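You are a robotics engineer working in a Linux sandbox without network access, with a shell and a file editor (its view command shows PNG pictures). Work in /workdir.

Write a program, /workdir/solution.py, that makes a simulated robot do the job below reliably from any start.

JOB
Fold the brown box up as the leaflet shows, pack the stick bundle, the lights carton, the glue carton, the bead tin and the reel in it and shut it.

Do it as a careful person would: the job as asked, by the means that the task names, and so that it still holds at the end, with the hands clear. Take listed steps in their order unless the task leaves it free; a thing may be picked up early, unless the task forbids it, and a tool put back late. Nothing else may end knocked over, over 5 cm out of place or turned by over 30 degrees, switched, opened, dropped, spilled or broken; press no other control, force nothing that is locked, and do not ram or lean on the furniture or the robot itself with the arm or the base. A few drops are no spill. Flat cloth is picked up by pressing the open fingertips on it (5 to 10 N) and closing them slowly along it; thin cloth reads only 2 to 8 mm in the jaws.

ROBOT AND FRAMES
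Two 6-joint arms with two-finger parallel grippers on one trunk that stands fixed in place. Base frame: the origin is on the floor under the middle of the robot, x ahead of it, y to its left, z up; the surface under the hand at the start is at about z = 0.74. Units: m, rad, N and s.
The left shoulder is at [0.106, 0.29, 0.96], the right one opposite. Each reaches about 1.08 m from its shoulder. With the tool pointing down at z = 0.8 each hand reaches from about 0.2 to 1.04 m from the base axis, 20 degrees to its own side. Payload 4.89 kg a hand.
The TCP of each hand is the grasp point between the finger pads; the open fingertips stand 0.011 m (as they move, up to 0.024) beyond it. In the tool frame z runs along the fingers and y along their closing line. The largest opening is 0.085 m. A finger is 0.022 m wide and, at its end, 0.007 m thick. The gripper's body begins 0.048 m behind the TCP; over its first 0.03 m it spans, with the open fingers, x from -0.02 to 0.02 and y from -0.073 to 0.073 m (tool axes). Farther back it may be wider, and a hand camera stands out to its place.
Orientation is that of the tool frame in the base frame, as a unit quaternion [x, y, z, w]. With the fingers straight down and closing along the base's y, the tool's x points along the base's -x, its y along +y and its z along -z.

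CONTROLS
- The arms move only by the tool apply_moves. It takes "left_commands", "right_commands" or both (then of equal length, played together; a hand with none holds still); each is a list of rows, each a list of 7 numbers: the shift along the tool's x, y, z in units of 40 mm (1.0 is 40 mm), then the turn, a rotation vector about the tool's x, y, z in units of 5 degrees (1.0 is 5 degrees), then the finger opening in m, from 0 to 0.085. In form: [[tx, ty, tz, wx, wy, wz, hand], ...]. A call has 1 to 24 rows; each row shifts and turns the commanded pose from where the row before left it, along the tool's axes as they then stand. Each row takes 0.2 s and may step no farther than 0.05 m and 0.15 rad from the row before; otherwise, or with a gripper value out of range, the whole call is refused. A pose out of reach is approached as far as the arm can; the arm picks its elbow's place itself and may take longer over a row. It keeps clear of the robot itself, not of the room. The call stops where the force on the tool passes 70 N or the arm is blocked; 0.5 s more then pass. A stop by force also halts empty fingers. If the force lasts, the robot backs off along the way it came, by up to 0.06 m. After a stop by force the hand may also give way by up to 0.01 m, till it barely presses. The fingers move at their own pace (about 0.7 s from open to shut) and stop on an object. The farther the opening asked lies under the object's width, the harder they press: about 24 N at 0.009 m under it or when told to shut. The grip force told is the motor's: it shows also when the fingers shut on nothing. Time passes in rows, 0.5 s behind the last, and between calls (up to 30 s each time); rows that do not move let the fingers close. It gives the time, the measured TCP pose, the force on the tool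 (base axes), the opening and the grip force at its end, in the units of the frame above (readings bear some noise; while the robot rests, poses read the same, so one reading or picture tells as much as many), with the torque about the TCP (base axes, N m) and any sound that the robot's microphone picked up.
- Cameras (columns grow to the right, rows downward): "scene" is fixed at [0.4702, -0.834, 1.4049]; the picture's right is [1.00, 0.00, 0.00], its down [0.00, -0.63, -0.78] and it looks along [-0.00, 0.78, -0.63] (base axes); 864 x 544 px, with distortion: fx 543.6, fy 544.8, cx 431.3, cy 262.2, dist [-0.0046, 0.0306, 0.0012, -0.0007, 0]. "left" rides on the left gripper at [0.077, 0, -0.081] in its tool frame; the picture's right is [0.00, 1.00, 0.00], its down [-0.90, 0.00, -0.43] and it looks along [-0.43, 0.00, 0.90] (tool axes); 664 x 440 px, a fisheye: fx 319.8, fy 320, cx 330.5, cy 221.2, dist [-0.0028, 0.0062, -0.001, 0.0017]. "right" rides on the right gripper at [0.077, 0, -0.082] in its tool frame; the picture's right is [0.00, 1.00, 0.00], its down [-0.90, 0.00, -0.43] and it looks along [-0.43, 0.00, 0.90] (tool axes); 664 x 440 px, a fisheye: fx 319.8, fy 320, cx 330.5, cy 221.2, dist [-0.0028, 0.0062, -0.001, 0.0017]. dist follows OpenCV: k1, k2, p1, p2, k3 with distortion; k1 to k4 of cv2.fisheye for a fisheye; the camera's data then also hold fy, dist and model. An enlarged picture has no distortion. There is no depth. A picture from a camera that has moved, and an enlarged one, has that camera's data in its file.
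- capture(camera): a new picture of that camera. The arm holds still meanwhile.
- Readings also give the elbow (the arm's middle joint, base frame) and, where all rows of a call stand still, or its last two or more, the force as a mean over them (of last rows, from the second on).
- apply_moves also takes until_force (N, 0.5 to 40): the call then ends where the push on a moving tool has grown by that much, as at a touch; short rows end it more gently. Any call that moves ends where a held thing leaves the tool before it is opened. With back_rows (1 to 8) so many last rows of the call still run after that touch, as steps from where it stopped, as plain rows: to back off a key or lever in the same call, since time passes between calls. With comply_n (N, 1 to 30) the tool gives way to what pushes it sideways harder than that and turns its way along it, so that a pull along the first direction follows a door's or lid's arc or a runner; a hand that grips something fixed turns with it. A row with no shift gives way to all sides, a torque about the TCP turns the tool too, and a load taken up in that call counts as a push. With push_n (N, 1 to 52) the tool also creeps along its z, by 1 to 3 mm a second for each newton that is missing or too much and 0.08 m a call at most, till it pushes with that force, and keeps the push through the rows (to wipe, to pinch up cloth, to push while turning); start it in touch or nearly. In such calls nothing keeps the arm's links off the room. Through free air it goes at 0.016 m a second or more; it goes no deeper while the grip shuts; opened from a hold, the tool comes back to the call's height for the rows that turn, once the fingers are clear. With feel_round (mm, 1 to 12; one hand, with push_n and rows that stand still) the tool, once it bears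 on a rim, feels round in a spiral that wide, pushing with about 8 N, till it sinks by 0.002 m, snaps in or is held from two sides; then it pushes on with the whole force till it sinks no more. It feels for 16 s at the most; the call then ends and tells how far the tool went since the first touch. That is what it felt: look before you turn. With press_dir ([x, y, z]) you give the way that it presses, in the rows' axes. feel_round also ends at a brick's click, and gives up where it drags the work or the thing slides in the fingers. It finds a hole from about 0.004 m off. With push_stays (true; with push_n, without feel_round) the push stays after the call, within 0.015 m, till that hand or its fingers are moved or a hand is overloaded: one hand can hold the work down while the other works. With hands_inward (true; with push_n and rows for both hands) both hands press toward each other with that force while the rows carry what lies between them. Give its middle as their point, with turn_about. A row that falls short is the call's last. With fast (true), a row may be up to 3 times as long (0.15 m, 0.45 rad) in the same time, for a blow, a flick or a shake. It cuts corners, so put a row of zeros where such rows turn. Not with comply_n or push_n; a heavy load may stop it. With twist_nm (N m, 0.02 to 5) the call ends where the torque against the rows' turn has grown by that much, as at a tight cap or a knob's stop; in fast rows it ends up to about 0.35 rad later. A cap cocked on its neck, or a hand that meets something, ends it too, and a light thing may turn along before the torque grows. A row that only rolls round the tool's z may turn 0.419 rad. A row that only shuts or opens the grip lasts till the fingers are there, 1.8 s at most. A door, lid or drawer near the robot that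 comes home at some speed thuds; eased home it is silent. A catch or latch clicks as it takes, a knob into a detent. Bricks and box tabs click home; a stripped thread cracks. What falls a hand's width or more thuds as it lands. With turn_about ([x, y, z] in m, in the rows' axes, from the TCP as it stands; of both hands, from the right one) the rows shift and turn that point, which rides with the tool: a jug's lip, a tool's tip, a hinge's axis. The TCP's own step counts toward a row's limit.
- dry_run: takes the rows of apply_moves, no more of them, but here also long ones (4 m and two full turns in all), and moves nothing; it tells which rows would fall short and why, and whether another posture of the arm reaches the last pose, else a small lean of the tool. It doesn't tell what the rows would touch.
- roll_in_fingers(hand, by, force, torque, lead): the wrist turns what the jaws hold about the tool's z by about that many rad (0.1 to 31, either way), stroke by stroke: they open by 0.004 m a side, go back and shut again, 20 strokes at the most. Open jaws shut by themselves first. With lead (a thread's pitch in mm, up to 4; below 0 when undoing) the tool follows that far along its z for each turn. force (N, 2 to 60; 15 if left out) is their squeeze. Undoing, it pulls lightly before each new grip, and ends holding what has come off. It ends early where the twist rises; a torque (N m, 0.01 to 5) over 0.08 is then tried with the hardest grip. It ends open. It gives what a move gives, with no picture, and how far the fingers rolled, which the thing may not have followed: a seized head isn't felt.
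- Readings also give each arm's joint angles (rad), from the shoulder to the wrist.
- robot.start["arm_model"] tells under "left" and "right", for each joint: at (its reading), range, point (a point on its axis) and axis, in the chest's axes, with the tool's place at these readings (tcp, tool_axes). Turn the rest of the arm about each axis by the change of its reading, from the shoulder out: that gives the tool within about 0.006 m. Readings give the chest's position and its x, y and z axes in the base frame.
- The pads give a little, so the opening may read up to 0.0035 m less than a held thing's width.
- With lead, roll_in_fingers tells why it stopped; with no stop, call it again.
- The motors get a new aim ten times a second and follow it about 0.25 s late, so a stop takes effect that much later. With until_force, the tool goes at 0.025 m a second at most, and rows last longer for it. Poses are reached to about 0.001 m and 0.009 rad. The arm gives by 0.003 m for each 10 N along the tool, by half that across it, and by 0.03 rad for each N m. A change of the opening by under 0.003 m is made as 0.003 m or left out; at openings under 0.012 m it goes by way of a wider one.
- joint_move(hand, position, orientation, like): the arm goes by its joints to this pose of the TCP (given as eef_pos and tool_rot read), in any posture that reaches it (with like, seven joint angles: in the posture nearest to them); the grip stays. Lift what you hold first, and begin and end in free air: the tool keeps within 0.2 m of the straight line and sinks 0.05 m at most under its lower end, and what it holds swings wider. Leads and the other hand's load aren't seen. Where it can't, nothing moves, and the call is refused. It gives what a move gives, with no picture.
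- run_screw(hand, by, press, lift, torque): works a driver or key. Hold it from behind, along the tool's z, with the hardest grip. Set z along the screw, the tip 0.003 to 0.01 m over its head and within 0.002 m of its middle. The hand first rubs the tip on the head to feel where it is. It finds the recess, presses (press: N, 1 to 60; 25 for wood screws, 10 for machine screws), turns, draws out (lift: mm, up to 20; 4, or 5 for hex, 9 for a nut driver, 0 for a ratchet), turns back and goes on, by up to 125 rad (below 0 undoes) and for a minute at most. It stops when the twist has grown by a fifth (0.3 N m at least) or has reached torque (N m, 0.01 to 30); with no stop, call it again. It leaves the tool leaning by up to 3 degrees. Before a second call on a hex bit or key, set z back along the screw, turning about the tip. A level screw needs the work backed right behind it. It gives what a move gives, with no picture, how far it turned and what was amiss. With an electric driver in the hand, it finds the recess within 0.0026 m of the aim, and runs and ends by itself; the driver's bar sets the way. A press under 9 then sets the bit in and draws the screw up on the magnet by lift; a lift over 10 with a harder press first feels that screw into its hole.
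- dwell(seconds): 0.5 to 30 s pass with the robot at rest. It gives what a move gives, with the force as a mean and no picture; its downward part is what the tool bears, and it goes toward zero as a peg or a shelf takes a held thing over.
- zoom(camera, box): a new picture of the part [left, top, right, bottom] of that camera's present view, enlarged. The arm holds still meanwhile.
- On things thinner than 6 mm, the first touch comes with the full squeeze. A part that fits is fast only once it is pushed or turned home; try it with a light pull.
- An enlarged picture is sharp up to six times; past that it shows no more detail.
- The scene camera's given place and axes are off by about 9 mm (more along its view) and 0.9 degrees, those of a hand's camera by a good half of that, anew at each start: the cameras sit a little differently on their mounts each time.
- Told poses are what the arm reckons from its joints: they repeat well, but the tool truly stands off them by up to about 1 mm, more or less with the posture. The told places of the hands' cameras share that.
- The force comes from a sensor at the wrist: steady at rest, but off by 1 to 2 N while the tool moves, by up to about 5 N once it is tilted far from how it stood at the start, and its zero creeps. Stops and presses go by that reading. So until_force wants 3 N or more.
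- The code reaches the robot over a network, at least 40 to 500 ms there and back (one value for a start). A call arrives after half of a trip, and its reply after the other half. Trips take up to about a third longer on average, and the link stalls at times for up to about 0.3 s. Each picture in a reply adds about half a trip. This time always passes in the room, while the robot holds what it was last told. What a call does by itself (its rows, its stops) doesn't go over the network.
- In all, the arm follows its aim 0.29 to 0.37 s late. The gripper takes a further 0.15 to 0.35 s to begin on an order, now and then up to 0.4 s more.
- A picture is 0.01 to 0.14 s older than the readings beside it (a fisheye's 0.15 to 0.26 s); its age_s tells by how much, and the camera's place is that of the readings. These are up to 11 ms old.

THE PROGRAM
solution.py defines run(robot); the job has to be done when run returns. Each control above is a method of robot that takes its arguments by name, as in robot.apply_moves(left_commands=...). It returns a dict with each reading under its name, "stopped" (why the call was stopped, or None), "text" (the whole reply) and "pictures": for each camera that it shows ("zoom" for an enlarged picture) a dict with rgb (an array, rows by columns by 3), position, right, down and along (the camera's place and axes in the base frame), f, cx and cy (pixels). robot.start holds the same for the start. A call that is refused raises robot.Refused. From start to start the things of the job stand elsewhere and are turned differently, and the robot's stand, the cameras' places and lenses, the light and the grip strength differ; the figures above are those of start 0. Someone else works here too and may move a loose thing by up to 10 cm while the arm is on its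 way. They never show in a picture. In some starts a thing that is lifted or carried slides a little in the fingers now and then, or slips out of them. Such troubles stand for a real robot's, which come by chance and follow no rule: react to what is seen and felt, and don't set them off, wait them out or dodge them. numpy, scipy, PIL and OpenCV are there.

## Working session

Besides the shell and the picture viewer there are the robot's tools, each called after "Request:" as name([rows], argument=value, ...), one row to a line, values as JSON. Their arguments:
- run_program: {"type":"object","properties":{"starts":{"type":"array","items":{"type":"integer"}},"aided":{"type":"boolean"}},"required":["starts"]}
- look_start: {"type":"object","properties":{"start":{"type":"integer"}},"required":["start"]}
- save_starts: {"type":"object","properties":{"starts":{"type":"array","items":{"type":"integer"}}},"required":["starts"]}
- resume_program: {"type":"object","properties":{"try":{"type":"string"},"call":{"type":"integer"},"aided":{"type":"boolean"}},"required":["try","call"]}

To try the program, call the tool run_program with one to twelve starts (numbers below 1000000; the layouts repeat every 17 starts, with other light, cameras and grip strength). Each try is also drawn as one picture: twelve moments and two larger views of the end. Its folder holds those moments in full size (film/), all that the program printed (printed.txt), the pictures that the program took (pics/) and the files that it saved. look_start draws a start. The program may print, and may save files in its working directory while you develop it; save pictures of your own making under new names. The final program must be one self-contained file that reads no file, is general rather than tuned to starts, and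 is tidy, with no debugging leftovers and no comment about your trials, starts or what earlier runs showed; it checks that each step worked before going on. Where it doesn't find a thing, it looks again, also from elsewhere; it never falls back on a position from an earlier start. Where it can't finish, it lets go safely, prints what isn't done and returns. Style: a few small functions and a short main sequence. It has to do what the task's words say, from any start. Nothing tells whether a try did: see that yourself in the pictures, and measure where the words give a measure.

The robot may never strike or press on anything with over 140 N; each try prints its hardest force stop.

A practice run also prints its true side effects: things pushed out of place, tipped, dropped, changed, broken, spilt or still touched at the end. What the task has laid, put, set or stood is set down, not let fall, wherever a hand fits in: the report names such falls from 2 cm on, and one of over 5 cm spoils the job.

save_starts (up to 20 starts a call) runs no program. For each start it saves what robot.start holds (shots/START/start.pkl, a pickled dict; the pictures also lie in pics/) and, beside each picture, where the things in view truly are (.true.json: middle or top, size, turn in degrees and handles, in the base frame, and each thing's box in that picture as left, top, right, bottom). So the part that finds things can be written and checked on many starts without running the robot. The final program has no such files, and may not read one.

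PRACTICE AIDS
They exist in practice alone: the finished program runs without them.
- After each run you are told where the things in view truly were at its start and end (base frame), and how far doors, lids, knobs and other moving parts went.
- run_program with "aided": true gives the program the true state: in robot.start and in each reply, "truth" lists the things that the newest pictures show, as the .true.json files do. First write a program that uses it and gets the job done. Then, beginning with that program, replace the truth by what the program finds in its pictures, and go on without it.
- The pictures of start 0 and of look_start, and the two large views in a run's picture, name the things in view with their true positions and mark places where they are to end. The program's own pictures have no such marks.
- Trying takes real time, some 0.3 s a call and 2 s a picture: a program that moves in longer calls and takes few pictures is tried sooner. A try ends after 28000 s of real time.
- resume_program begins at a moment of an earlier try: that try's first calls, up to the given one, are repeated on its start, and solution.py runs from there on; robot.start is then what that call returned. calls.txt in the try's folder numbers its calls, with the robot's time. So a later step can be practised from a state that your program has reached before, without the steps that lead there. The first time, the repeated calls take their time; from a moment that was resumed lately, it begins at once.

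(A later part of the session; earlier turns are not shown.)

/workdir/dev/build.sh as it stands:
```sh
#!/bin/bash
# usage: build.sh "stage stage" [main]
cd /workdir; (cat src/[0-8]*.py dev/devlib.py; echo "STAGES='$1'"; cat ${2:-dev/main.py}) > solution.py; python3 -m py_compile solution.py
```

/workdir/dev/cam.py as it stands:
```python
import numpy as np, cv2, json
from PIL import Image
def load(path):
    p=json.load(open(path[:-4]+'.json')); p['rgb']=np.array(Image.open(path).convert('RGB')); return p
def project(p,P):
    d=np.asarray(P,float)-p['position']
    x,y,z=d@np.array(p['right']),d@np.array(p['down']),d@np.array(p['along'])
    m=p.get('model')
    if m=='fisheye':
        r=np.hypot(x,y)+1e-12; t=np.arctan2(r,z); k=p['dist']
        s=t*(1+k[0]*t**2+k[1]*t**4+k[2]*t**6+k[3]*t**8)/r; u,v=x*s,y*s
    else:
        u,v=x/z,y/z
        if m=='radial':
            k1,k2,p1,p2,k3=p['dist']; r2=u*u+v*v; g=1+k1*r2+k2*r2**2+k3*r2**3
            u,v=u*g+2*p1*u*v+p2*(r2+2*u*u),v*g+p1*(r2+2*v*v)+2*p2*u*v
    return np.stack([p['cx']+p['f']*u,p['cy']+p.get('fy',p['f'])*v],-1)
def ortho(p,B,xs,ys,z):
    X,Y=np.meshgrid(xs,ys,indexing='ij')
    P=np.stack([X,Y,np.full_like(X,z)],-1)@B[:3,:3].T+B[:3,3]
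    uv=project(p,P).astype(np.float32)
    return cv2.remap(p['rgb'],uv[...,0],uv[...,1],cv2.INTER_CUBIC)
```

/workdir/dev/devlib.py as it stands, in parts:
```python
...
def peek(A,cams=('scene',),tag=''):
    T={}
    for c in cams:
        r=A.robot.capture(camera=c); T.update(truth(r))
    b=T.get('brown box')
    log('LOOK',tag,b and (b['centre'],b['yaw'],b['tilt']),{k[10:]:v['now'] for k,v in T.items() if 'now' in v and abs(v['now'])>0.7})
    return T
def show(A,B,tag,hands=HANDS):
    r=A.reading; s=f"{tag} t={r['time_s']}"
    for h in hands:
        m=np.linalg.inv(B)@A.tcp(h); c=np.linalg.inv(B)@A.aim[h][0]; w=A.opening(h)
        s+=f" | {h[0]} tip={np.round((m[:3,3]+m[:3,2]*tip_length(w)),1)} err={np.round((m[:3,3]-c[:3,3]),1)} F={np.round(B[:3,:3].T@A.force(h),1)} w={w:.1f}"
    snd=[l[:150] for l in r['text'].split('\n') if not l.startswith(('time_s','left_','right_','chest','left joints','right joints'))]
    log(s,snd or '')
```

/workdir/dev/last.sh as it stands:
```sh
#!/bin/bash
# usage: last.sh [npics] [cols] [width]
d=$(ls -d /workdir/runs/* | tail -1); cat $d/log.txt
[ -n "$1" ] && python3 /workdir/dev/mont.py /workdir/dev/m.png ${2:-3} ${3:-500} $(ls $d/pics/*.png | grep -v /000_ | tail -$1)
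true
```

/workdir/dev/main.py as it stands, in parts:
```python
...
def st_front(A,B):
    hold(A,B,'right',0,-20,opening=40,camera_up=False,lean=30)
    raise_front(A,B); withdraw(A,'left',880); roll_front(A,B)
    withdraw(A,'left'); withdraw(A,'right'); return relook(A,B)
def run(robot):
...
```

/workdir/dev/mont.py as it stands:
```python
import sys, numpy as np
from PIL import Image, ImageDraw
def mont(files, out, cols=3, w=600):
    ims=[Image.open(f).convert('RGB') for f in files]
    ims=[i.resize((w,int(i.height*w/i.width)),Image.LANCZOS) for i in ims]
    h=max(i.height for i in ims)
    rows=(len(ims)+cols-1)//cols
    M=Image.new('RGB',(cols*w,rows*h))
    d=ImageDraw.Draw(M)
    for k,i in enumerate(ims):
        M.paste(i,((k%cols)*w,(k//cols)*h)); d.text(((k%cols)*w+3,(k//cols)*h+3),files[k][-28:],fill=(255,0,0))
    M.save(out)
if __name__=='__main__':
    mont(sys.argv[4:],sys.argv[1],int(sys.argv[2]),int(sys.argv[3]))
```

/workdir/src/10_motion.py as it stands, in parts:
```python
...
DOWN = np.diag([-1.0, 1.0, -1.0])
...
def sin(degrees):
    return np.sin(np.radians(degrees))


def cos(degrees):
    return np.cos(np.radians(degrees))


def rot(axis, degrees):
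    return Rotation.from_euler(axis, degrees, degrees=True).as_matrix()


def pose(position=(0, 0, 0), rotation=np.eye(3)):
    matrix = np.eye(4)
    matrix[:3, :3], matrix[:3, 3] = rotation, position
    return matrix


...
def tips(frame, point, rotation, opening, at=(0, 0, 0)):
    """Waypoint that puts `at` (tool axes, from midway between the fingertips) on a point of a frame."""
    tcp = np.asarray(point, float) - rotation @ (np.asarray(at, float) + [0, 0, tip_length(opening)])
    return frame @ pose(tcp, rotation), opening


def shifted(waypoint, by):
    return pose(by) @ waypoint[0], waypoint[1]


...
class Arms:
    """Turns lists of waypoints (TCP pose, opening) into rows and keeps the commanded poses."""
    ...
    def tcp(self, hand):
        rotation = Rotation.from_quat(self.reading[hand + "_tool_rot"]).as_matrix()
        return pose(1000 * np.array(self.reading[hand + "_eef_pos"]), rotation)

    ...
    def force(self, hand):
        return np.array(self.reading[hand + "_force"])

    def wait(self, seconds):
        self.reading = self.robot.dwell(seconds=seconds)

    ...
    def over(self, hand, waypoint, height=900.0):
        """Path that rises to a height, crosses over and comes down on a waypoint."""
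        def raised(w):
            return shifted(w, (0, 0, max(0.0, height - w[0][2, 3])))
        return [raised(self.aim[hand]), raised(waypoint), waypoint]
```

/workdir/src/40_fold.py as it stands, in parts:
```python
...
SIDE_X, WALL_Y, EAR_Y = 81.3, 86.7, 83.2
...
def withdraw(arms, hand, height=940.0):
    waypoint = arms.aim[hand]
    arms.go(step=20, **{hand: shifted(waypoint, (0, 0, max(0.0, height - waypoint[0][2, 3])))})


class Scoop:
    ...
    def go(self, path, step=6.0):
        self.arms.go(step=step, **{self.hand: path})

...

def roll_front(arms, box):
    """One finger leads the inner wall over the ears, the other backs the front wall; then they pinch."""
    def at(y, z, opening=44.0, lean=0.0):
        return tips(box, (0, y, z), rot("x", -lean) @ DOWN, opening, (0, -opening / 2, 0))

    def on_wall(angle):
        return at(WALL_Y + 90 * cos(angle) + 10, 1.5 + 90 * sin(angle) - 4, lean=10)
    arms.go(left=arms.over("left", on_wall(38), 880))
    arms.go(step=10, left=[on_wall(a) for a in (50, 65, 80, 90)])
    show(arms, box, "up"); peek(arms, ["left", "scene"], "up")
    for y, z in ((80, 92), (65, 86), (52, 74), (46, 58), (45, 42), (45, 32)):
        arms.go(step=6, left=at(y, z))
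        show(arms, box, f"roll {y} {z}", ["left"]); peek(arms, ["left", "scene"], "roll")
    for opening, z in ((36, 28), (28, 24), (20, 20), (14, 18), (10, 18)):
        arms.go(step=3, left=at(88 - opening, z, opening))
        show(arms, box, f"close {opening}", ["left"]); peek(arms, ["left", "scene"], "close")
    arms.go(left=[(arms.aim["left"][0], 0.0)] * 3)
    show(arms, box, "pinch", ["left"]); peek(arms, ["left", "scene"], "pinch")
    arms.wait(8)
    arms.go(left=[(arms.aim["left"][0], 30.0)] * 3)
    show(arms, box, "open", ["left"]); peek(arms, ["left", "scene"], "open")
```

Request:
resume_program(try="016_start10", call=148, aided=true)

```text
start 10: the program ran to its end; ended at 341 s after 30 calls; force stops 0; side effects: kit box is still touched; picture: runs/017_start10/film.png
truly, at the start (base frame, m): brown box middle [0.464, -0.13, 0.741], turned 179.0 degrees; stick bundle middle [0.568, 0.344, 0.754], turned -45.0 degrees; brown box inside top [0.464, -0.132, 0.743], turned 179.0 degrees; lights carton middle [0.517, 0.293, 0.754], turned -45.0 degrees; glue carton middle [0.471, 0.246, 0.753], turned -45.0 degrees; bead tin middle [0.394, 0.228, 0.753], turned -45.0 degrees; reel middle [0.454, 0.169, 0.754], turned -45.0 degrees; brown box left side middle [0.571, -0.131, 0.741], turned to -0.0 degrees (shut 90.0, open 0.0); brown box left back ear middle [0.57, -0.243, 0.741], turned to 0.0 degrees (shut 90.0, open 0.0); brown box left front ear middle [0.572, -0.019, 0.741], turned to -0.0 degrees (shut 90.0, open 0.0); brown box back wall middle [0.463, -0.242, 0.741], turned to -0.0 degrees (shut 90.0, open 0.0); brown box leaflet middle [0.779, -0.181, 0.873], turned -104.0 degrees; brown box front wall middle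 [0.465, -0.018, 0.741], turned to -0.0 degrees (shut 90.0, open 0.0); brown box wall top middle [0.465, 0.011, 0.741], turned to -0.0 degrees (shut 90.0, open 0.0); brown box right side middle [0.356, -0.129, 0.741], turned to -0.0 degrees (shut 90.0, open 0.0); brown box inner wall middle [0.465, 0.04, 0.741], turned to -0.0 degrees (shut 90.0, open 0.0)
truly, at the end (base frame, m): brown box middle [0.468, -0.133, 0.741], turned -179.0 degrees; stick bundle middle [0.568, 0.344, 0.754], turned -45.0 degrees; brown box inside top [0.468, -0.135, 0.743], turned -179.0 degrees; lights carton middle [0.517, 0.293, 0.754], turned -45.0 degrees; glue carton middle [0.471, 0.246, 0.753], turned -45.0 degrees; bead tin middle [0.394, 0.228, 0.753], turned -45.0 degrees; reel middle [0.454, 0.169, 0.754], turned -45.0 degrees; brown box left back ear middle [0.525, -0.217, 0.77], turned to 86.9 degrees (shut 90.0, open 0.0); brown box right back ear middle [0.413, -0.218, 0.77], turned to 87.3 degrees (shut 90.0, open 0.0); brown box back wall middle [0.47, -0.245, 0.741], turned to 0.3 degrees (shut 90.0, open 0.0); brown box left side middle [0.552, -0.132, 0.767], turned to 84.2 degrees (shut 90.0, open 0.0); brown box right side middle [0.384, -0.134, 0.767], turned to 82.8 degrees (shut 90.0, open 0.0); brown box inner wall middle [0.467, -0.039, 0.799], turned to 71.3 degrees (shut 90.0, open 0.0); brown box wall top middle [0.467, -0.016, 0.786], turned to 33.2 degrees (shut 90.0, open 0.0); brown box right front ear middle [0.412, -0.049, 0.77], turned to 87.1 degrees (shut 90.0, open 0.0); brown box left front ear middle [0.522, -0.047, 0.77], turned to 86.4 degrees (shut 90.0, open 0.0)
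truly, parts that move: brown box left side turns from 90 (shut) to 0 (open) degrees: -0 at the start, -0 to 87 on the way, 84.2 at the end; brown box left back ear turns from 90 (shut) to 0 (open) degrees: 0 at the start, 0 to 87 on the way, 86.9 at the end; brown box left front ear turns from 90 (shut) to 0 (open) degrees: -0 at the start, -0 to 109.3 on the way, 86.4 at the end; brown box back wall turns from 90 (shut) to 0 (open) degrees: -0 at the start, -0 to 0.3 on the way, 0.3 at the end; brown box front wall turns from 90 (shut) to 0 (open) degrees: -0 at the start, -0 to 93.6 on the way, 89.6 at the end; brown box wall top turns from 90 (shut) to 0 (open) degrees: -0 at the start, -0 to 59.6 on the way, 33.2 at the end; brown box right side turns from 90 (shut) to 0 (open) degrees: -0 at the start, -0 to 87.9 on the way, 82.8 at the end; brown box inner wall turns from 90 (shut) to 0 (open) degrees: -0 at the start, -0 to 121 on the way, 71.3 at the end
```

```bash
cd /workdir && dev/last.sh 9 3 600 | sed "s/, '\(left\|right\) back ear': [0-9.]*//g" | cut -c1-300
```

```text
start t=322.1 | l tip=[-0.9 84.  17.9] err=[0. 0. 0.] F=[ 1.1 -4.7  0.3] w=11.2 | r tip=[  0.4 -19.9   7.5] err=[0. 0. 0.] F=[-2.8 -0.9 38.2] w=43.6 
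leaned t=324.4 | l tip=[-19.4  83.3  28.8] err=[0.5 0.1 0.9] F=[ 1.6 -4.5 -0.3] w=12.2 
LOOK  ([0.468, -0.133, 0.741], -179.0, 0) {'wall top': 55.6, 'inner wall': 120.9, 'front wall': 90.5, 'right front ear': 89.9, 'left front ear': 89.9, 'right side': 87.9}
z26 t=325.6 | l tip=[-19.7  84.   27. ] err=[0.2 0.8 1.1] F=[ 0.  -4.6  1.6] w=12.2 
LOOK  ([0.468, -0.133, 0.741], -179.0, 0) {'wall top': 57.0, 'inner wall': 120.8, 'front wall': 90.5, 'right front ear': 90.0, 'left front ear': 90.0, 'right side': 87.9}
z24 t=326.6 | l tip=[-19.9  83.8  24.6] err=[0.  0.6 0.6] F=[-0.7 -3.9  1.9] w=12.2 
LOOK  ([0.468, -0.133, 0.741], -179.0, 0) {'wall top': 57.6, 'inner wall': 120.3, 'front wall': 90.5, 'right front ear': 90.0, 'left front ear': 90.0, 'right side': 87.9}
z22 t=327.6 | l tip=[-20.   84.1  22.2] err=[-0.1  0.9  0.2] F=[-0.1 -3.2  1.8] w=12.2 
LOOK  ([0.468, -0.133, 0.741], -179.0, 0) {'inner wall': 120.3, 'wall top': 58.3, 'front wall': 90.5, 'right front ear': 90.0, 'left front ear': 90.0, 'right side': 87.9}
z20 t=328.7 | l tip=[-20.1  84.3  21.2] err=[-0.2  1.1  1.2] F=[-0.8 -3.6  1.9] w=12.2 
LOOK  ([0.468, -0.133, 0.741], -179.0, 0) {'inner wall': 120.2, 'front wall': 90.5, 'wall top': 58.8, 'right front ear': 90.0, 'left front ear': 90.0, 'right side': 87.9}
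z18 t=329.7 | l tip=[-20.1  84.2  18.7] err=[-0.2  1.   0.7] F=[-0.9 -3.7  1.4] w=11.9 
LOOK  ([0.468, -0.133, 0.741], -179.0, 0) {'inner wall': 120.0, 'front wall': 90.5, 'wall top': 58.7, 'right front ear': 90.0, 'left front ear': 90.0, 'right side': 87.9}
z16 t=330.7 | l tip=[-20.   84.5  16.7] err=[-0.1  1.3  0.7] F=[-0.2 -3.7  1.9] w=12.2 
LOOK  ([0.468, -0.133, 0.741], -179.0, 0) {'inner wall': 120.1, 'front wall': 90.5, 'wall top': 59.1, 'right front ear': 90.0, 'left front ear': 90.0, 'right side': 87.9}
z14 t=331.8 | l tip=[-19.6  83.7  14.5] err=[0.3 0.5 0.5] F=[-1.1 -2.2  1. ] w=11.9 
LOOK  ([0.468, -0.133, 0.741], -179.0, 0) {'inner wall': 119.8, 'front wall': 90.5, 'wall top': 58.8, 'right front ear': 90.0, 'left front ear': 90.0, 'right side': 87.9}
z12 t=332.8 | l tip=[-19.9  84.1  12.2] err=[0.  0.9 0.2] F=[-1.9 -2.7  0.6] w=11.9 
LOOK  ([0.468, -0.133, 0.741], -179.0, 0) {'inner wall': 119.9, 'front wall': 90.5, 'wall top': 58.9, 'right front ear': 90.0, 'left front ear': 90.0, 'right side': 87.9}
z10 t=333.8 | l tip=[-19.6  84.   10.4] err=[0.3 0.8 0.4] F=[-0.3 -3.3  1.7] w=11.9 
LOOK  ([0.468, -0.133, 0.741], -179.0, 0) {'front wall': 90.5, 'inner wall': 119.9, 'wall top': 59.0, 'right front ear': 90.0, 'left front ear': 90.0, 'right side': 87.9}
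z8 t=334.9 | l tip=[-19.9  84.2   9.4] err=[0.  1.  1.4] F=[-1.4 -3.1  3. ] w=11.9 
LOOK  ([0.468, -0.133, 0.741], -179.0, 0) {'front wall': 90.5, 'inner wall': 119.9, 'wall top': 59.0, 'right front ear': 90.0, 'left front ear': 90.0, 'right side': 87.9}
z6 t=335.9 | l tip=[-19.9  84.2   8.9] err=[0.1 1.  2.9] F=[-3.  -2.4 10. ] w=11.9 
LOOK  ([0.468, -0.133, 0.741], -179.0, 0) {'front wall': 90.5, 'inner wall': 119.8, 'wall top': 59.1, 'right front ear': 90.0, 'left front ear': 90.0, 'right side': 87.9}
LOOK  ([0.468, -0.133, 0.741], -179.0, 0) {'front wall': 90.5, 'inner wall': 119.8, 'wall top': 59.1, 'right front ear': 90.0, 'left front ear': 90.0, 'right side': 87.9}
LOOK  ([0.468, -0.133, 0.741], -179.0, 0) {'left back ear': 86.9, 'left side': 84.2, 'right side': 82.8, 'inner wall': 71.3, 'wall top': 33.2, 'right front ear': 87.1, 'left front ear': 86.4}
```

```bash
cd /workdir && cat > dev/x1.py <<'EOF'
def run(robot):
    A=Arms(robot); B=pose((468,-133,740),rot('z',0.7))
    withdraw(A,'right',880); A.aim['right']=(A.tcp('right'),0.0)
    def at(z,lean,x=-20,w=11.5): return tips(B,(x,83.5,z),rot('y',lean)@DOWN,w)
    A.go(step=5,left=at(20,-20,-30))
    show(A,B,'leaned',['left']); peek(A,['left','scene'])
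    R=rot('y',10)@rot('x',15)@rot('z',90)@DOWN
    A.go(right=[tips(B,(48,30,130),R,0),tips(B,(48,81,70),R,0)])
    for z in range(60,35,-2):
        A.go(step=4,right=tips(B,(48,81,z),R,0)); show(A,B,f'z{z}'); T=peek(A,['left'])
        if A.force('right')[2]>45: break
    peek(A,['scene','right'])
    A.go(step=10,right=[tips(B,(48,81,80),R,0),tips(B,(48,-50,160),R,0)]); peek(A,['left'])
    A.go(left=[(A.aim['left'][0],30.)]*3); withdraw(A,'left',900); peek(A,['left','scene'])
    A.wait(10); peek(A,['left'])
EOF
dev/build.sh "" dev/x1.py
```

```text
(no output)
```

Request:
resume_program(try="016_start10", call=148, aided=true)

```text
start 10: the program ran to its end; ended at 363 s after 41 calls; force stops 0; side effects: kit box front is still touched; kit box inner is still touched; picture: runs/018_start10/film.png
truly, at the start (base frame, m): brown box middle [0.464, -0.13, 0.741], turned 179.0 degrees; stick bundle middle [0.568, 0.344, 0.754], turned -45.0 degrees; brown box inside top [0.464, -0.132, 0.743], turned 179.0 degrees; lights carton middle [0.517, 0.293, 0.754], turned -45.0 degrees; glue carton middle [0.471, 0.246, 0.753], turned -45.0 degrees; bead tin middle [0.394, 0.228, 0.753], turned -45.0 degrees; reel middle [0.454, 0.169, 0.754], turned -45.0 degrees; brown box left side middle [0.571, -0.131, 0.741], turned to -0.0 degrees (shut 90.0, open 0.0); brown box left back ear middle [0.57, -0.243, 0.741], turned to 0.0 degrees (shut 90.0, open 0.0); brown box left front ear middle [0.572, -0.019, 0.741], turned to -0.0 degrees (shut 90.0, open 0.0); brown box back wall middle [0.463, -0.242, 0.741], turned to -0.0 degrees (shut 90.0, open 0.0); brown box leaflet middle [0.779, -0.181, 0.873], turned -104.0 degrees; brown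 box front wall middle [0.465, -0.018, 0.741], turned to -0.0 degrees (shut 90.0, open 0.0); brown box wall top middle [0.465, 0.011, 0.741], turned to -0.0 degrees (shut 90.0, open 0.0); brown box right side middle [0.356, -0.129, 0.741], turned to -0.0 degrees (shut 90.0, open 0.0); brown box inner wall middle [0.465, 0.04, 0.741], turned to -0.0 degrees (shut 90.0, open 0.0)
truly, at the end (base frame, m): brown box middle [0.44, -0.113, 0.829], turned -179.0 degrees; stick bundle middle [0.568, 0.344, 0.754], turned -45.0 degrees; brown box inside top [0.44, -0.115, 0.83], turned -179.0 degrees; lights carton middle [0.517, 0.293, 0.754], turned -45.0 degrees; glue carton middle [0.471, 0.246, 0.753], turned -45.0 degrees; bead tin middle [0.394, 0.228, 0.753], turned -45.0 degrees; reel middle [0.454, 0.169, 0.754], turned -45.0 degrees; brown box wall top middle [0.439, -0.046, 0.906], turned to 48.8 degrees (shut 90.0, open 0.0); brown box inner wall middle [0.439, -0.059, 0.884], turned to 92.7 degrees (shut 90.0, open 0.0); brown box front wall middle [0.439, -0.036, 0.88], turned to 86.7 degrees (shut 90.0, open 0.0); brown box right front ear middle [0.386, -0.041, 0.88], turned to 89.3 degrees (shut 90.0, open 0.0); brown box left side middle [0.523, -0.119, 0.853], turned to 87.5 degrees (shut 90.0, open 0.0); brown box left back ear middle [0.495, -0.201, 0.829], turned to 86.5 degrees (shut 90.0, open 0.0); brown box right side middle [0.357, -0.121, 0.853], turned to 87.5 degrees (shut 90.0, open 0.0); brown box back wall middle [0.441, -0.22, 0.796], turned to 1.8 degrees (shut 90.0, open 0.0); brown box right back ear middle [0.387, -0.202, 0.829], turned to 86.9 degrees (shut 90.0, open 0.0)
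truly, parts that move: brown box left side turns from 90 (shut) to 0 (open) degrees: -0 at the start, -0 to 88.3 on the way, 87.5 at the end; brown box left back ear turns from 90 (shut) to 0 (open) degrees: 0 at the start, 0 to 86.9 on the way, 86.5 at the end; brown box left front ear turns from 90 (shut) to 0 (open) degrees: -0 at the start, -0 to -0 on the way, -0 at the end; brown box back wall turns from 90 (shut) to 0 (open) degrees: -0 at the start, -0.5 to 1.8 on the way, 1.8 at the end; brown box front wall turns from 90 (shut) to 0 (open) degrees: -0 at the start, -0 to 90.5 on the way, 86.7 at the end; brown box wall top turns from 90 (shut) to 0 (open) degrees: -0 at the start, -0 to 69.8 on the way, 48.8 at the end; brown box right side turns from 90 (shut) to 0 (open) degrees: -0 at the start, -0 to 88.3 on the way, 87.5 at the end; brown box inner wall turns from 90 (shut) to 0 (open) degrees: -0 at the start, -0 to 120.9 on the way, 92.7 at the end
```

```bash
cd /workdir && dev/last.sh 6 3 600 | sed "s/, '\(left\|right\) back ear': [0-9.]*//g" | cut -c1-330
```

```text
leaned t=327.0 | l tip=[-29.8  84.9  20.1] err=[0.2 1.3 0.1] F=[ 1.5  0.8 -1. ] w=11.9 
LOOK  ([0.44, -0.13, 0.741], -179.0, 0) {'wall top': 54.9, 'inner wall': 119.9, 'front wall': 90.4, 'right front ear': 89.9, 'right side': 87.7, 'left side': 87.7}
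z60 t=330.3 | l tip=[-29.9  84.9  20.1] err=[0.1 1.3 0.1] F=[ 0.8  0.9 -0.9] w=11.9 | r tip=[48.7 80.9 60.4] err=[ 0.8 -0.1  0.4] F=[0.1 0.6 0.7] w=0.0 
LOOK  ([0.439, -0.13, 0.741], -179.0, 0) {'wall top': 55.0, 'inner wall': 119.8, 'front wall': 90.4, 'right front ear': 89.9, 'left side': 87.7, 'right side': 87.7}
z58 t=331.3 | l tip=[-29.9  84.8  20.1] err=[0.1 1.2 0.1] F=[ 0.9  0.6 -0.9] w=11.9 | r tip=[48.7 80.7 58.4] err=[ 0.8 -0.3  0.5] F=[0.  0.4 0.6] w=0.0 
LOOK  ([0.439, -0.13, 0.741], -179.0, 0) {'wall top': 55.0, 'inner wall': 119.8, 'front wall': 90.4, 'right front ear': 89.9, 'left side': 87.7, 'right side': 87.7}
z56 t=332.3 | l tip=[-29.9  84.8  20.1] err=[0.1 1.2 0.1] F=[ 0.6  0.8 -0.8] w=11.9 | r tip=[48.8 80.8 56.5] err=[ 0.9 -0.2  0.6] F=[-0.1  0.3  0.3] w=0.0 
LOOK  ([0.439, -0.13, 0.741], -179.0, 0) {'wall top': 55.0, 'inner wall': 119.8, 'front wall': 90.4, 'right front ear': 89.9, 'left side': 87.7, 'right side': 87.7}
z54 t=333.4 | l tip=[-29.9  84.8  20.1] err=[0.1 1.2 0.1] F=[ 0.8  0.7 -1.1] w=11.9 | r tip=[49.1 81.  55.7] err=[ 1.2 -0.1  1.7] F=[0.4 0.3 2.9] w=0.0 
LOOK  ([0.439, -0.13, 0.741], -179.0, 0) {'wall top': 55.0, 'inner wall': 119.7, 'front wall': 90.3, 'right front ear': 89.8, 'left side': 87.8, 'right side': 87.8}
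z52 t=334.4 | l tip=[-29.9  84.9  20.1] err=[0.1 1.3 0.1] F=[ 1.2  1.3 -1.2] w=11.9 | r tip=[49.4 81.  55.4] err=[1.4 0.  3.4] F=[ 0.1 -1.5  6.6] w=0.0 
LOOK  ([0.439, -0.13, 0.742], -179.0, 0) {'wall top': 55.2, 'inner wall': 119.6, 'front wall': 90.3, 'right front ear': 89.8, 'left side': 87.8, 'right side': 87.8}
z50 t=335.4 | l tip=[-29.9  84.9  20.1] err=[0.1 1.3 0.1] F=[ 1.1  1.  -1. ] w=11.9 | r tip=[49.3 81.1 55.2] err=[1.3 0.  5.2] F=[ 0.4 -0.  11.6] w=0.0 
LOOK  ([0.439, -0.13, 0.742], -179.0, 0) {'wall top': 55.5, 'inner wall': 119.4, 'front wall': 90.3, 'right front ear': 89.8, 'left side': 87.8, 'right side': 87.8}
z48 t=336.4 | l tip=[-29.9  84.9  20.1] err=[0.1 1.3 0.1] F=[ 1.4  1.7 -1.8] w=11.5 | r tip=[49.6 81.3 55.1] err=[1.6 0.1 7.1] F=[-0.7 -0.6 16. ] w=0.0 
LOOK  ([0.439, -0.13, 0.742], -179.0, 0) {'wall top': 57.1, 'inner wall': 118.2, 'front wall': 90.3, 'right front ear': 89.8, 'left side': 87.8, 'right side': 87.8}
z46 t=337.5 | l tip=[-29.9  84.9  20.2] err=[0.1 1.3 0.2] F=[ 1.8  1.2 -1.3] w=11.5 | r tip=[49.7 81.3 54.7] err=[1.7 0.1 8.7] F=[-1.8 -1.1 20.7] w=0.0 
LOOK  ([0.439, -0.131, 0.742], -179.0, 0) {'wall top': 60.5, 'inner wall': 115.3, 'front wall': 90.1, 'right front ear': 89.7, 'left side': 87.9, 'right side': 87.9}
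z44 t=338.5 | l tip=[-29.9  84.9  20.2] err=[0.1 1.3 0.2] F=[ 2.   1.2 -1. ] w=11.5 | r tip=[49.4 80.8 54.2] err=[ 1.4 -0.4 10.2] F=[-2.3 -1.5 23. ] w=0.0 
LOOK  ([0.44, -0.131, 0.742], -179.0, 0) {'wall top': 65.2, 'inner wall': 111.2, 'front wall': 90.0, 'right front ear': 89.6, 'left side': 88.1, 'right side': 88.1}
z42 t=339.5 | l tip=[-29.9  84.8  20.4] err=[0.1 1.2 0.4] F=[ 2.4  1.1 -0.9] w=11.5 | r tip=[49.7 80.6 53.8] err=[ 1.7 -0.6 11.8] F=[-3.4 -2.2 28.6] w=0.0 
LOOK  ([0.44, -0.131, 0.742], -179.0, 1) {'wall top': 68.4, 'inner wall': 108.6, 'front wall': 89.9, 'right front ear': 89.6, 'left side': 88.2, 'right side': 88.3}
z40 t=340.6 | l tip=[-30.   84.8  20.3] err=[0.  1.2 0.3] F=[ 2.2  0.7 -1.2] w=11.5 | r tip=[49.9 80.6 53.7] err=[ 1.8 -0.6 13.7] F=[-2.9 -3.  31.4] w=0.0 
LOOK  ([0.44, -0.131, 0.742], -179.0, 1) {'wall top': 69.5, 'inner wall': 107.7, 'front wall': 89.9, 'right front ear': 89.6, 'left side': 88.3, 'right side': 88.3}
z38 t=341.6 | l tip=[-30.1  84.8  20.5] err=[-0.1  1.2  0.5] F=[ 2.3  0.9 -0.7] w=11.5 | r tip=[50.5 81.1 53.7] err=[ 2.5 -0.2 15.7] F=[-3.2 -3.6 36.1] w=0.0 
LOOK  ([0.44, -0.131, 0.743], -178.0, 1) {'wall top': 69.7, 'inner wall': 107.5, 'front wall': 89.9, 'right front ear': 89.6, 'left side': 88.3, 'right side': 88.3}
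z36 t=342.6 | l tip=[-30.1  84.9  20.6] err=[-0.1  1.3  0.6] F=[ 2.4  1.2 -0.2] w=11.5 | r tip=[50.8 81.4 53.6] err=[ 2.8  0.1 17.6] F=[-4.2 -3.7 40.6] w=0.0 
LOOK  ([0.441, -0.131, 0.743], -178.0, 1) {'wall top': 69.8, 'inner wall': 107.4, 'front wall': 89.8, 'right front ear': 89.6, 'left side': 88.3, 'right side': 88.3}
LOOK  ([0.441, -0.131, 0.743], -178.0, 1) {'wall top': 69.8, 'inner wall': 107.4, 'front wall': 89.8, 'right front ear': 89.6, 'left side': 88.3, 'right side': 88.3}
LOOK  ([0.44, -0.131, 0.742], -179.0, 0) {'wall top': 65.9, 'inner wall': 110.3, 'front wall': 89.8, 'right front ear': 89.6, 'right side': 88.1, 'left side': 88.1}
LOOK  ([0.44, -0.113, 0.829], -179.0, 17) {'wall top': 48.8, 'inner wall': 92.9, 'front wall': 86.8, 'right front ear': 89.3, 'left side': 87.5, 'right side': 87.5, 'back wall': 1.8}
LOOK  ([0.44, -0.113, 0.829], -179.0, 17) {'wall top': 48.8, 'inner wall': 92.7, 'front wall': 86.7, 'right front ear': 89.3, 'left side': 87.5, 'right side': 87.5, 'back wall': 1.8}
```

```bash
cd /workdir
python3 - <<'EOF'
s=open('src/40_fold.py').read()
a=s.index('def roll_front')
s=s[:a]+'''def roll_front(arms, box):
    """One finger leads the inner wall over the ears, the other backs the front wall; then they pinch."""
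    def at(y, z, opening=44.0, lean=0.0):
        return tips(box, (-35, y, z), rot("y", -15) @ rot("x", -lean) @ DOWN, opening, (0, -opening / 2, 0))

    def on_wall(angle):
        return at(WALL_Y + 90 * cos(angle) + 10, 1.5 + 90 * sin(angle) - 2, lean=10)
    arms.go(left=arms.over("left", on_wall(38), 880))
    arms.go(step=10, left=[on_wall(a) for a in (50, 65, 80, 90)])
    arms.go(step=5, left=[at(y, z) for y, z in ((80, 94), (65, 88), (52, 77), (46, 61), (45, 45), (45, 35))])
    show(arms, box, "rolled"); peek(arms, ["left"], "rolled")
    arms.go(step=2, left=[at(88 - opening, z, opening) for opening, z in ((36, 30), (28, 25), (20, 21), (14, 19))])
    show(arms, box, "closed"); peek(arms, ["left"], "closed")
    arms.go(left=[(at(78.5, 19, 9.5)[0], 6.0)] * 4)
    show(arms, box, "pinch"); peek(arms, ["left"], "pinch")


def lock_front(arms, box):
    """Press the wall top down so that the tabs go into their slots."""
    def at(y, z):
        return tips(box, (45, y, z), rot("y", 10) @ rot("x", 15) @ rot("z", 90) @ DOWN, 0)
    arms.go(step=20, right=shifted(arms.aim["right"], (0, 0, 70)))
    arms.go(right=[at(20, 110), at(81, 75), at(81, 62)])
    for z in range(54, 33, -2):
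        arms.go(step=4, right=at(81, z))
        show(arms, box, f"z{z}"); peek(arms, ["left"])
        if arms.force("right")[2] > 42:
            break
    arms.go(step=15, right=[at(81, 80), at(-30, 160)])
    peek(arms, ["left"], "pressed")
    arms.go(left=[(arms.aim["left"][0], 30.0)] * 4)
    peek(arms, ["left", "scene"], "open")
'''
open('src/40_fold.py','w').write(s)
s=open('dev/main.py').read()
s=s.replace("roll_front(A,B)\n","roll_front(A,B); lock_front(A,B)\n")
open('dev/main.py','w').write(s)
EOF
dev/build.sh front
```

```text
(no output)
```

Request:
resume_program(try="015_start10", call=89, aided=true)

```text
start 10: the program ran to its end; ended at 345 s after 66 calls; force stops 0; side effects: none; picture: runs/019_start10/film.png
truly, at the start (base frame, m): brown box middle [0.464, -0.13, 0.741], turned 179.0 degrees; stick bundle middle [0.568, 0.344, 0.754], turned -45.0 degrees; brown box inside top [0.464, -0.132, 0.743], turned 179.0 degrees; lights carton middle [0.517, 0.293, 0.754], turned -45.0 degrees; glue carton middle [0.471, 0.246, 0.753], turned -45.0 degrees; bead tin middle [0.394, 0.228, 0.753], turned -45.0 degrees; reel middle [0.454, 0.169, 0.754], turned -45.0 degrees; brown box left side middle [0.571, -0.131, 0.741], turned to -0.0 degrees (shut 90.0, open 0.0); brown box left back ear middle [0.57, -0.243, 0.741], turned to 0.0 degrees (shut 90.0, open 0.0); brown box left front ear middle [0.572, -0.019, 0.741], turned to -0.0 degrees (shut 90.0, open 0.0); brown box back wall middle [0.463, -0.242, 0.741], turned to -0.0 degrees (shut 90.0, open 0.0); brown box leaflet middle [0.779, -0.181, 0.873], turned -104.0 degrees; brown box front wall middle [0.465, -0.018, 0.741], turned to -0.0 degrees (shut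 90.0, open 0.0); brown box wall top middle [0.465, 0.011, 0.741], turned to -0.0 degrees (shut 90.0, open 0.0); brown box right side middle [0.356, -0.129, 0.741], turned to -0.0 degrees (shut 90.0, open 0.0); brown box inner wall middle [0.465, 0.04, 0.741], turned to -0.0 degrees (shut 90.0, open 0.0)
truly, at the end (base frame, m): brown box middle [0.468, -0.131, 0.741], turned -180.0 degrees; stick bundle middle [0.568, 0.344, 0.754], turned -45.0 degrees; brown box inside top [0.468, -0.132, 0.743], turned -180.0 degrees; lights carton middle [0.517, 0.293, 0.754], turned -45.0 degrees; glue carton middle [0.471, 0.246, 0.753], turned -45.0 degrees; bead tin middle [0.394, 0.228, 0.753], turned -45.0 degrees; reel middle [0.454, 0.169, 0.754], turned -45.0 degrees; brown box lid flap middle [0.47, -0.452, 0.742], turned to 0.0 degrees (shut 90.0, open 0.0); brown box lid middle [0.469, -0.35, 0.741], turned to -0.0 degrees (shut 90.0, open 0.0); brown box right lid wing middle [0.372, -0.354, 0.742], turned to 0.0 degrees (shut 90.0, open 0.0); brown box left lid wing middle [0.566, -0.353, 0.741], turned to 0.0 degrees (shut 90.0, open 0.0); green picking tray middle [0.498, 0.273, 0.745], turned -45.0 degrees; brown box wall top middle [0.467, -0.047, 0.793], turned to 90.5 degrees (shut 90.0, open 0.0); brown box back wall middle [0.469, -0.243, 0.741], turned to 0.0 degrees (shut 90.0, open 0.0); brown box right back ear middle [0.415, -0.216, 0.767], turned to 87.2 degrees (shut 90.0, open 0.0); brown box left back ear middle [0.522, -0.215, 0.767], turned to 86.9 degrees (shut 90.0, open 0.0)
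truly, parts that move: brown box left side turns from 90 (shut) to 0 (open) degrees: -0 at the start, -0 to 89.4 on the way, 89.4 at the end; brown box left back ear turns from 90 (shut) to 0 (open) degrees: 0 at the start, 0 to 87 on the way, 86.9 at the end; brown box left front ear turns from 90 (shut) to 0 (open) degrees: -0 at the start, -0 to 90 on the way, 89.6 at the end; brown box back wall turns from 90 (shut) to 0 (open) degrees: -0 at the start, -0 to 0.3 on the way, 0 at the end; brown box front wall turns from 90 (shut) to 0 (open) degrees: -0 at the start, -0 to 92.5 on the way, 89.4 at the end; brown box wall top turns from 90 (shut) to 0 (open) degrees: -0 at the start, -0 to 91.9 on the way, 90.5 at the end; brown box right side turns from 90 (shut) to 0 (open) degrees: -0 at the start, -0 to 89.4 on the way, 89.4 at the end; brown box inner wall turns from 90 (shut) to 0 (open) degrees: -0 at the start, -0 to 118.7 on the way, 88.7 at the end
```

```bash
cd /workdir && dev/last.sh 6 3 600 | sed "s/, '\(left\|right\) \(back\|front\) ear': [0-9.]*//g" | tail -n +13 | cut -c1-330
```

```text
rolled t=304.1 | l tip=[-34.8  65.4  37. ] err=[ 0.2 -1.5  1.6] F=[ 1.5 -0.3  3.2] w=46.8 | r tip=[  1.7 -22.6   7.2] err=[ 1.7 -2.4 10.8] F=[-2.4 -4.5 33.5] w=43.6 
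LOOK rolled ([0.468, -0.134, 0.741], -179.0, 0) {'right front ear': 92.4, 'wall top': 59.9, 'inner wall': 65.8, 'front wall': 89.3, 'right side': 85.8, 'left side': 85.8}
STOP stopped in row 11 (left hand): the held thing left the tool; the commanded pose is now the measured one
closed t=309.5 | l tip=[-34.8  81.4  19.2] err=[0.1 0.4 0.2] F=[ 2.5 -3.7  0.1] w=15.5 | r tip=[  1.7 -22.3   7.5] err=[ 1.6 -2.1 11. ] F=[-3.1 -5.6 38.4] w=43.9 
LOOK closed ([0.468, -0.133, 0.741], -179.0, 0) {'right front ear': 89.6, 'wall top': 60.5, 'inner wall': 113.7, 'front wall': 89.9, 'right side': 88.0, 'left side': 88.0}
pinch t=311.1 | l tip=[-35.2  81.8  19. ] err=[-0.2 -1.3 -0.1] F=[ 2.1 -6.3 -1.2] w=9.4 | r tip=[  1.7 -21.7   7.5] err=[ 1.6 -1.6 11. ] F=[-3.  -3.8 38.4] w=43.9 
LOOK pinch ([0.468, -0.133, 0.741], -180.0, 0) {'right front ear': 90.0, 'wall top': 60.8, 'inner wall': 118.7, 'front wall': 90.5, 'right side': 88.0, 'left side': 88.0}
STOP stopped in row 4 (right hand): the held thing left the tool; the commanded pose is now the measured one
z54 t=316.7 | l tip=[-35.3  83.6  19. ] err=[-0.3  0.4  0. ] F=[ 1.  -0.7 -1.4] w=9.4 | r tip=[44.6 81.5 56.4] err=[-0.4  0.5  2.4] F=[-1.5  0.8  7.7] w=0.0 
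LOOK  ([0.468, -0.131, 0.741], -180.0, 0) {'right front ear': 90.0, 'wall top': 60.9, 'inner wall': 118.6, 'front wall': 90.5, 'right side': 88.0, 'left side': 88.0}
z52 t=317.7 | l tip=[-35.3  83.6  19. ] err=[-0.3  0.4  0. ] F=[ 1.4 -0.5 -1.2] w=9.4 | r tip=[44.6 81.6 56.3] err=[-0.4  0.5  4.3] F=[-2.2  0.1 11. ] w=0.0 
LOOK  ([0.468, -0.131, 0.741], -180.0, 0) {'right front ear': 90.0, 'wall top': 60.9, 'inner wall': 118.6, 'front wall': 90.5, 'right side': 88.0, 'left side': 88.0}
z50 t=318.8 | l tip=[-35.3  83.6  19. ] err=[-0.3  0.4  0. ] F=[ 1.7 -0.4 -1.6] w=9.4 | r tip=[44.7 81.7 56.1] err=[-0.3  0.6  6.1] F=[-3.6 -0.2 16.1] w=0.0 
LOOK  ([0.468, -0.131, 0.742], -180.0, 0) {'right front ear': 90.0, 'wall top': 61.1, 'inner wall': 118.4, 'front wall': 90.5, 'right side': 88.0, 'left side': 88.0}
z48 t=319.8 | l tip=[-35.2  83.7  19. ] err=[-0.2  0.5  0. ] F=[ 2.3  0.2 -1.1] w=9.4 | r tip=[44.8 81.8 56. ] err=[-0.2  0.7  8. ] F=[-4.8 -0.5 21. ] w=0.0 
LOOK  ([0.468, -0.131, 0.742], -180.0, 0) {'right front ear': 89.9, 'wall top': 62.0, 'inner wall': 117.6, 'front wall': 90.4, 'right side': 88.0, 'left side': 88.0}
z46 t=320.8 | l tip=[-35.1  83.6  19.1] err=[-0.2  0.4  0. ] F=[ 2.4 -0.4 -1.3] w=9.4 | r tip=[45.  81.5 55.3] err=[0.  0.3 9.3] F=[-4.1 -0.1 24.5] w=0.0 
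LOOK  ([0.468, -0.131, 0.742], -180.0, 0) {'right front ear': 89.8, 'wall top': 68.4, 'inner wall': 111.5, 'front wall': 90.3, 'right side': 88.3, 'left side': 88.3}
z44 t=321.9 | l tip=[-35.1  83.7  19. ] err=[-0.2  0.5 -0.1] F=[ 2.9  0.6 -1.5] w=9.7 | r tip=[45.  81.3 54.4] err=[ 0.1  0.1 10.4] F=[-6.1 -1.7 26.5] w=0.0 ['heard: click, click']
LOOK  ([0.468, -0.131, 0.742], -180.0, 0) {'right front ear': 89.6, 'wall top': 79.9, 'inner wall': 100.5, 'front wall': 90.0, 'right side': 88.8, 'left side': 88.8}
z42 t=322.9 | l tip=[-35.   83.7  19. ] err=[-0.1  0.5 -0.1] F=[ 3.5  0.2 -1.5] w=9.7 | r tip=[45.1 81.3 54.3] err=[ 0.2  0.1 12.3] F=[-7.4 -2.1 31.4] w=0.0 
LOOK  ([0.468, -0.131, 0.742], -180.0, 0) {'right front ear': 89.6, 'wall top': 80.1, 'inner wall': 100.3, 'front wall': 90.0, 'right side': 88.8, 'left side': 88.8}
z40 t=323.9 | l tip=[-35.   83.8  19. ] err=[-0.1  0.6 -0.1] F=[ 3.9  0.4 -1.4] w=9.7 | r tip=[45.2 81.3 54.1] err=[ 0.3  0.1 14.1] F=[-8.5 -2.6 35.9] w=0.0 
LOOK  ([0.468, -0.131, 0.742], -180.0, 0) {'right front ear': 89.6, 'wall top': 81.6, 'inner wall': 98.8, 'front wall': 90.0, 'right side': 88.9, 'left side': 88.9}
z38 t=324.9 | l tip=[-34.9  83.7  19. ] err=[-0.   0.5 -0.1] F=[ 4.1  0.8 -1.3] w=9.7 | r tip=[45.1 81.2 53.3] err=[ 0.1 -0.1 15.3] F=[-7.4 -3.3 37.8] w=0.0 
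LOOK  ([0.468, -0.131, 0.742], -180.0, 1) {'right front ear': 89.8, 'wall top': 89.2, 'inner wall': 91.4, 'front wall': 90.2, 'right side': 89.2, 'left side': 89.2}
z36 t=326.0 | l tip=[-34.9  83.8  19. ] err=[-0.   0.6 -0.1] F=[ 3.9  0.1 -1.4] w=9.7 | r tip=[45.1 81.3 53. ] err=[ 0.1  0.  17. ] F=[-6.8 -2.9 42.7] w=0.0 
LOOK  ([0.468, -0.131, 0.742], -180.0, 1) {'right front ear': 89.8, 'wall top': 91.2, 'front wall': 90.2, 'inner wall': 89.4, 'right side': 89.3, 'left side': 89.3}
LOOK pressed ([0.468, -0.131, 0.742], -180.0, 0) {'right front ear': 89.6, 'wall top': 91.9, 'front wall': 89.5, 'inner wall': 88.6, 'right side': 89.4, 'left side': 89.4}
LOOK open ([0.468, -0.131, 0.741], -180.0, 0) {'right front ear': 89.6, 'wall top': 90.5, 'inner wall': 88.7, 'front wall': 89.4, 'right side': 89.4, 'left side': 89.4}
LOOK view ([0.468, -0.131, 0.741], -180.0, 0) {'wall top': 90.5, 'right side': 89.4, 'inner wall': 88.7, 'front wall': 89.4, 'left side': 89.4}
LOOK  ([0.468, -0.131, 0.741], -180.0, 0) {'wall top': 90.5}
```

```bash
cd /workdir
tail -8 runs/019_start10/calls.txt; ls runs/019_start10/pics | tail -8
python3 - <<'EOF'
import sys; sys.path.insert(0,'dev')
from cam import *
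import glob
from scipy.spatial.transform import Rotation as R
f=sorted(glob.glob('runs/014_start10/pics/002_right.png'))[0]
p=load(f)
B=np.eye(4); B[:3,:3]=R.from_euler('z',-0.6,degrees=True).as_matrix(); B[:3,3]=[0.464,-0.130,0.74]
s=3
xs=np.arange(-150,150,1/s)/1000; ys=np.arange(-370,220,1/s)/1000
o=ortho(p,B,xs,ys,0.003)
for y in range(-350,220,50): cv2.line(o,((y+370)*s,0),((y+370)*s,12),(255,0,0),1); cv2.putText(o,str(y),((y+370)*s,25),0,0.5,(255,0,0))
for x in range(-150,150,50): cv2.line(o,(0,(x+150)*s),(12,(x+150)*s),(255,0,0),1); cv2.putText(o,str(x),(14,(x+150)*s),0,0.5,(255,0,0))
Image.fromarray(o).save('dev/m.png')
EOF
```

```text
148 334.0 s apply_moves
149 334.9 s apply_moves
150 337.2 s apply_moves
151 340.7 s apply_moves
152 340.8 s capture
153 343.6 s apply_moves
154 343.6 s capture
155 344.8 s dwell
179_left.json
179_left.png
180_scene.json
180_scene.png
185_right.json
185_right.png
187_scene.json
187_scene.png
```

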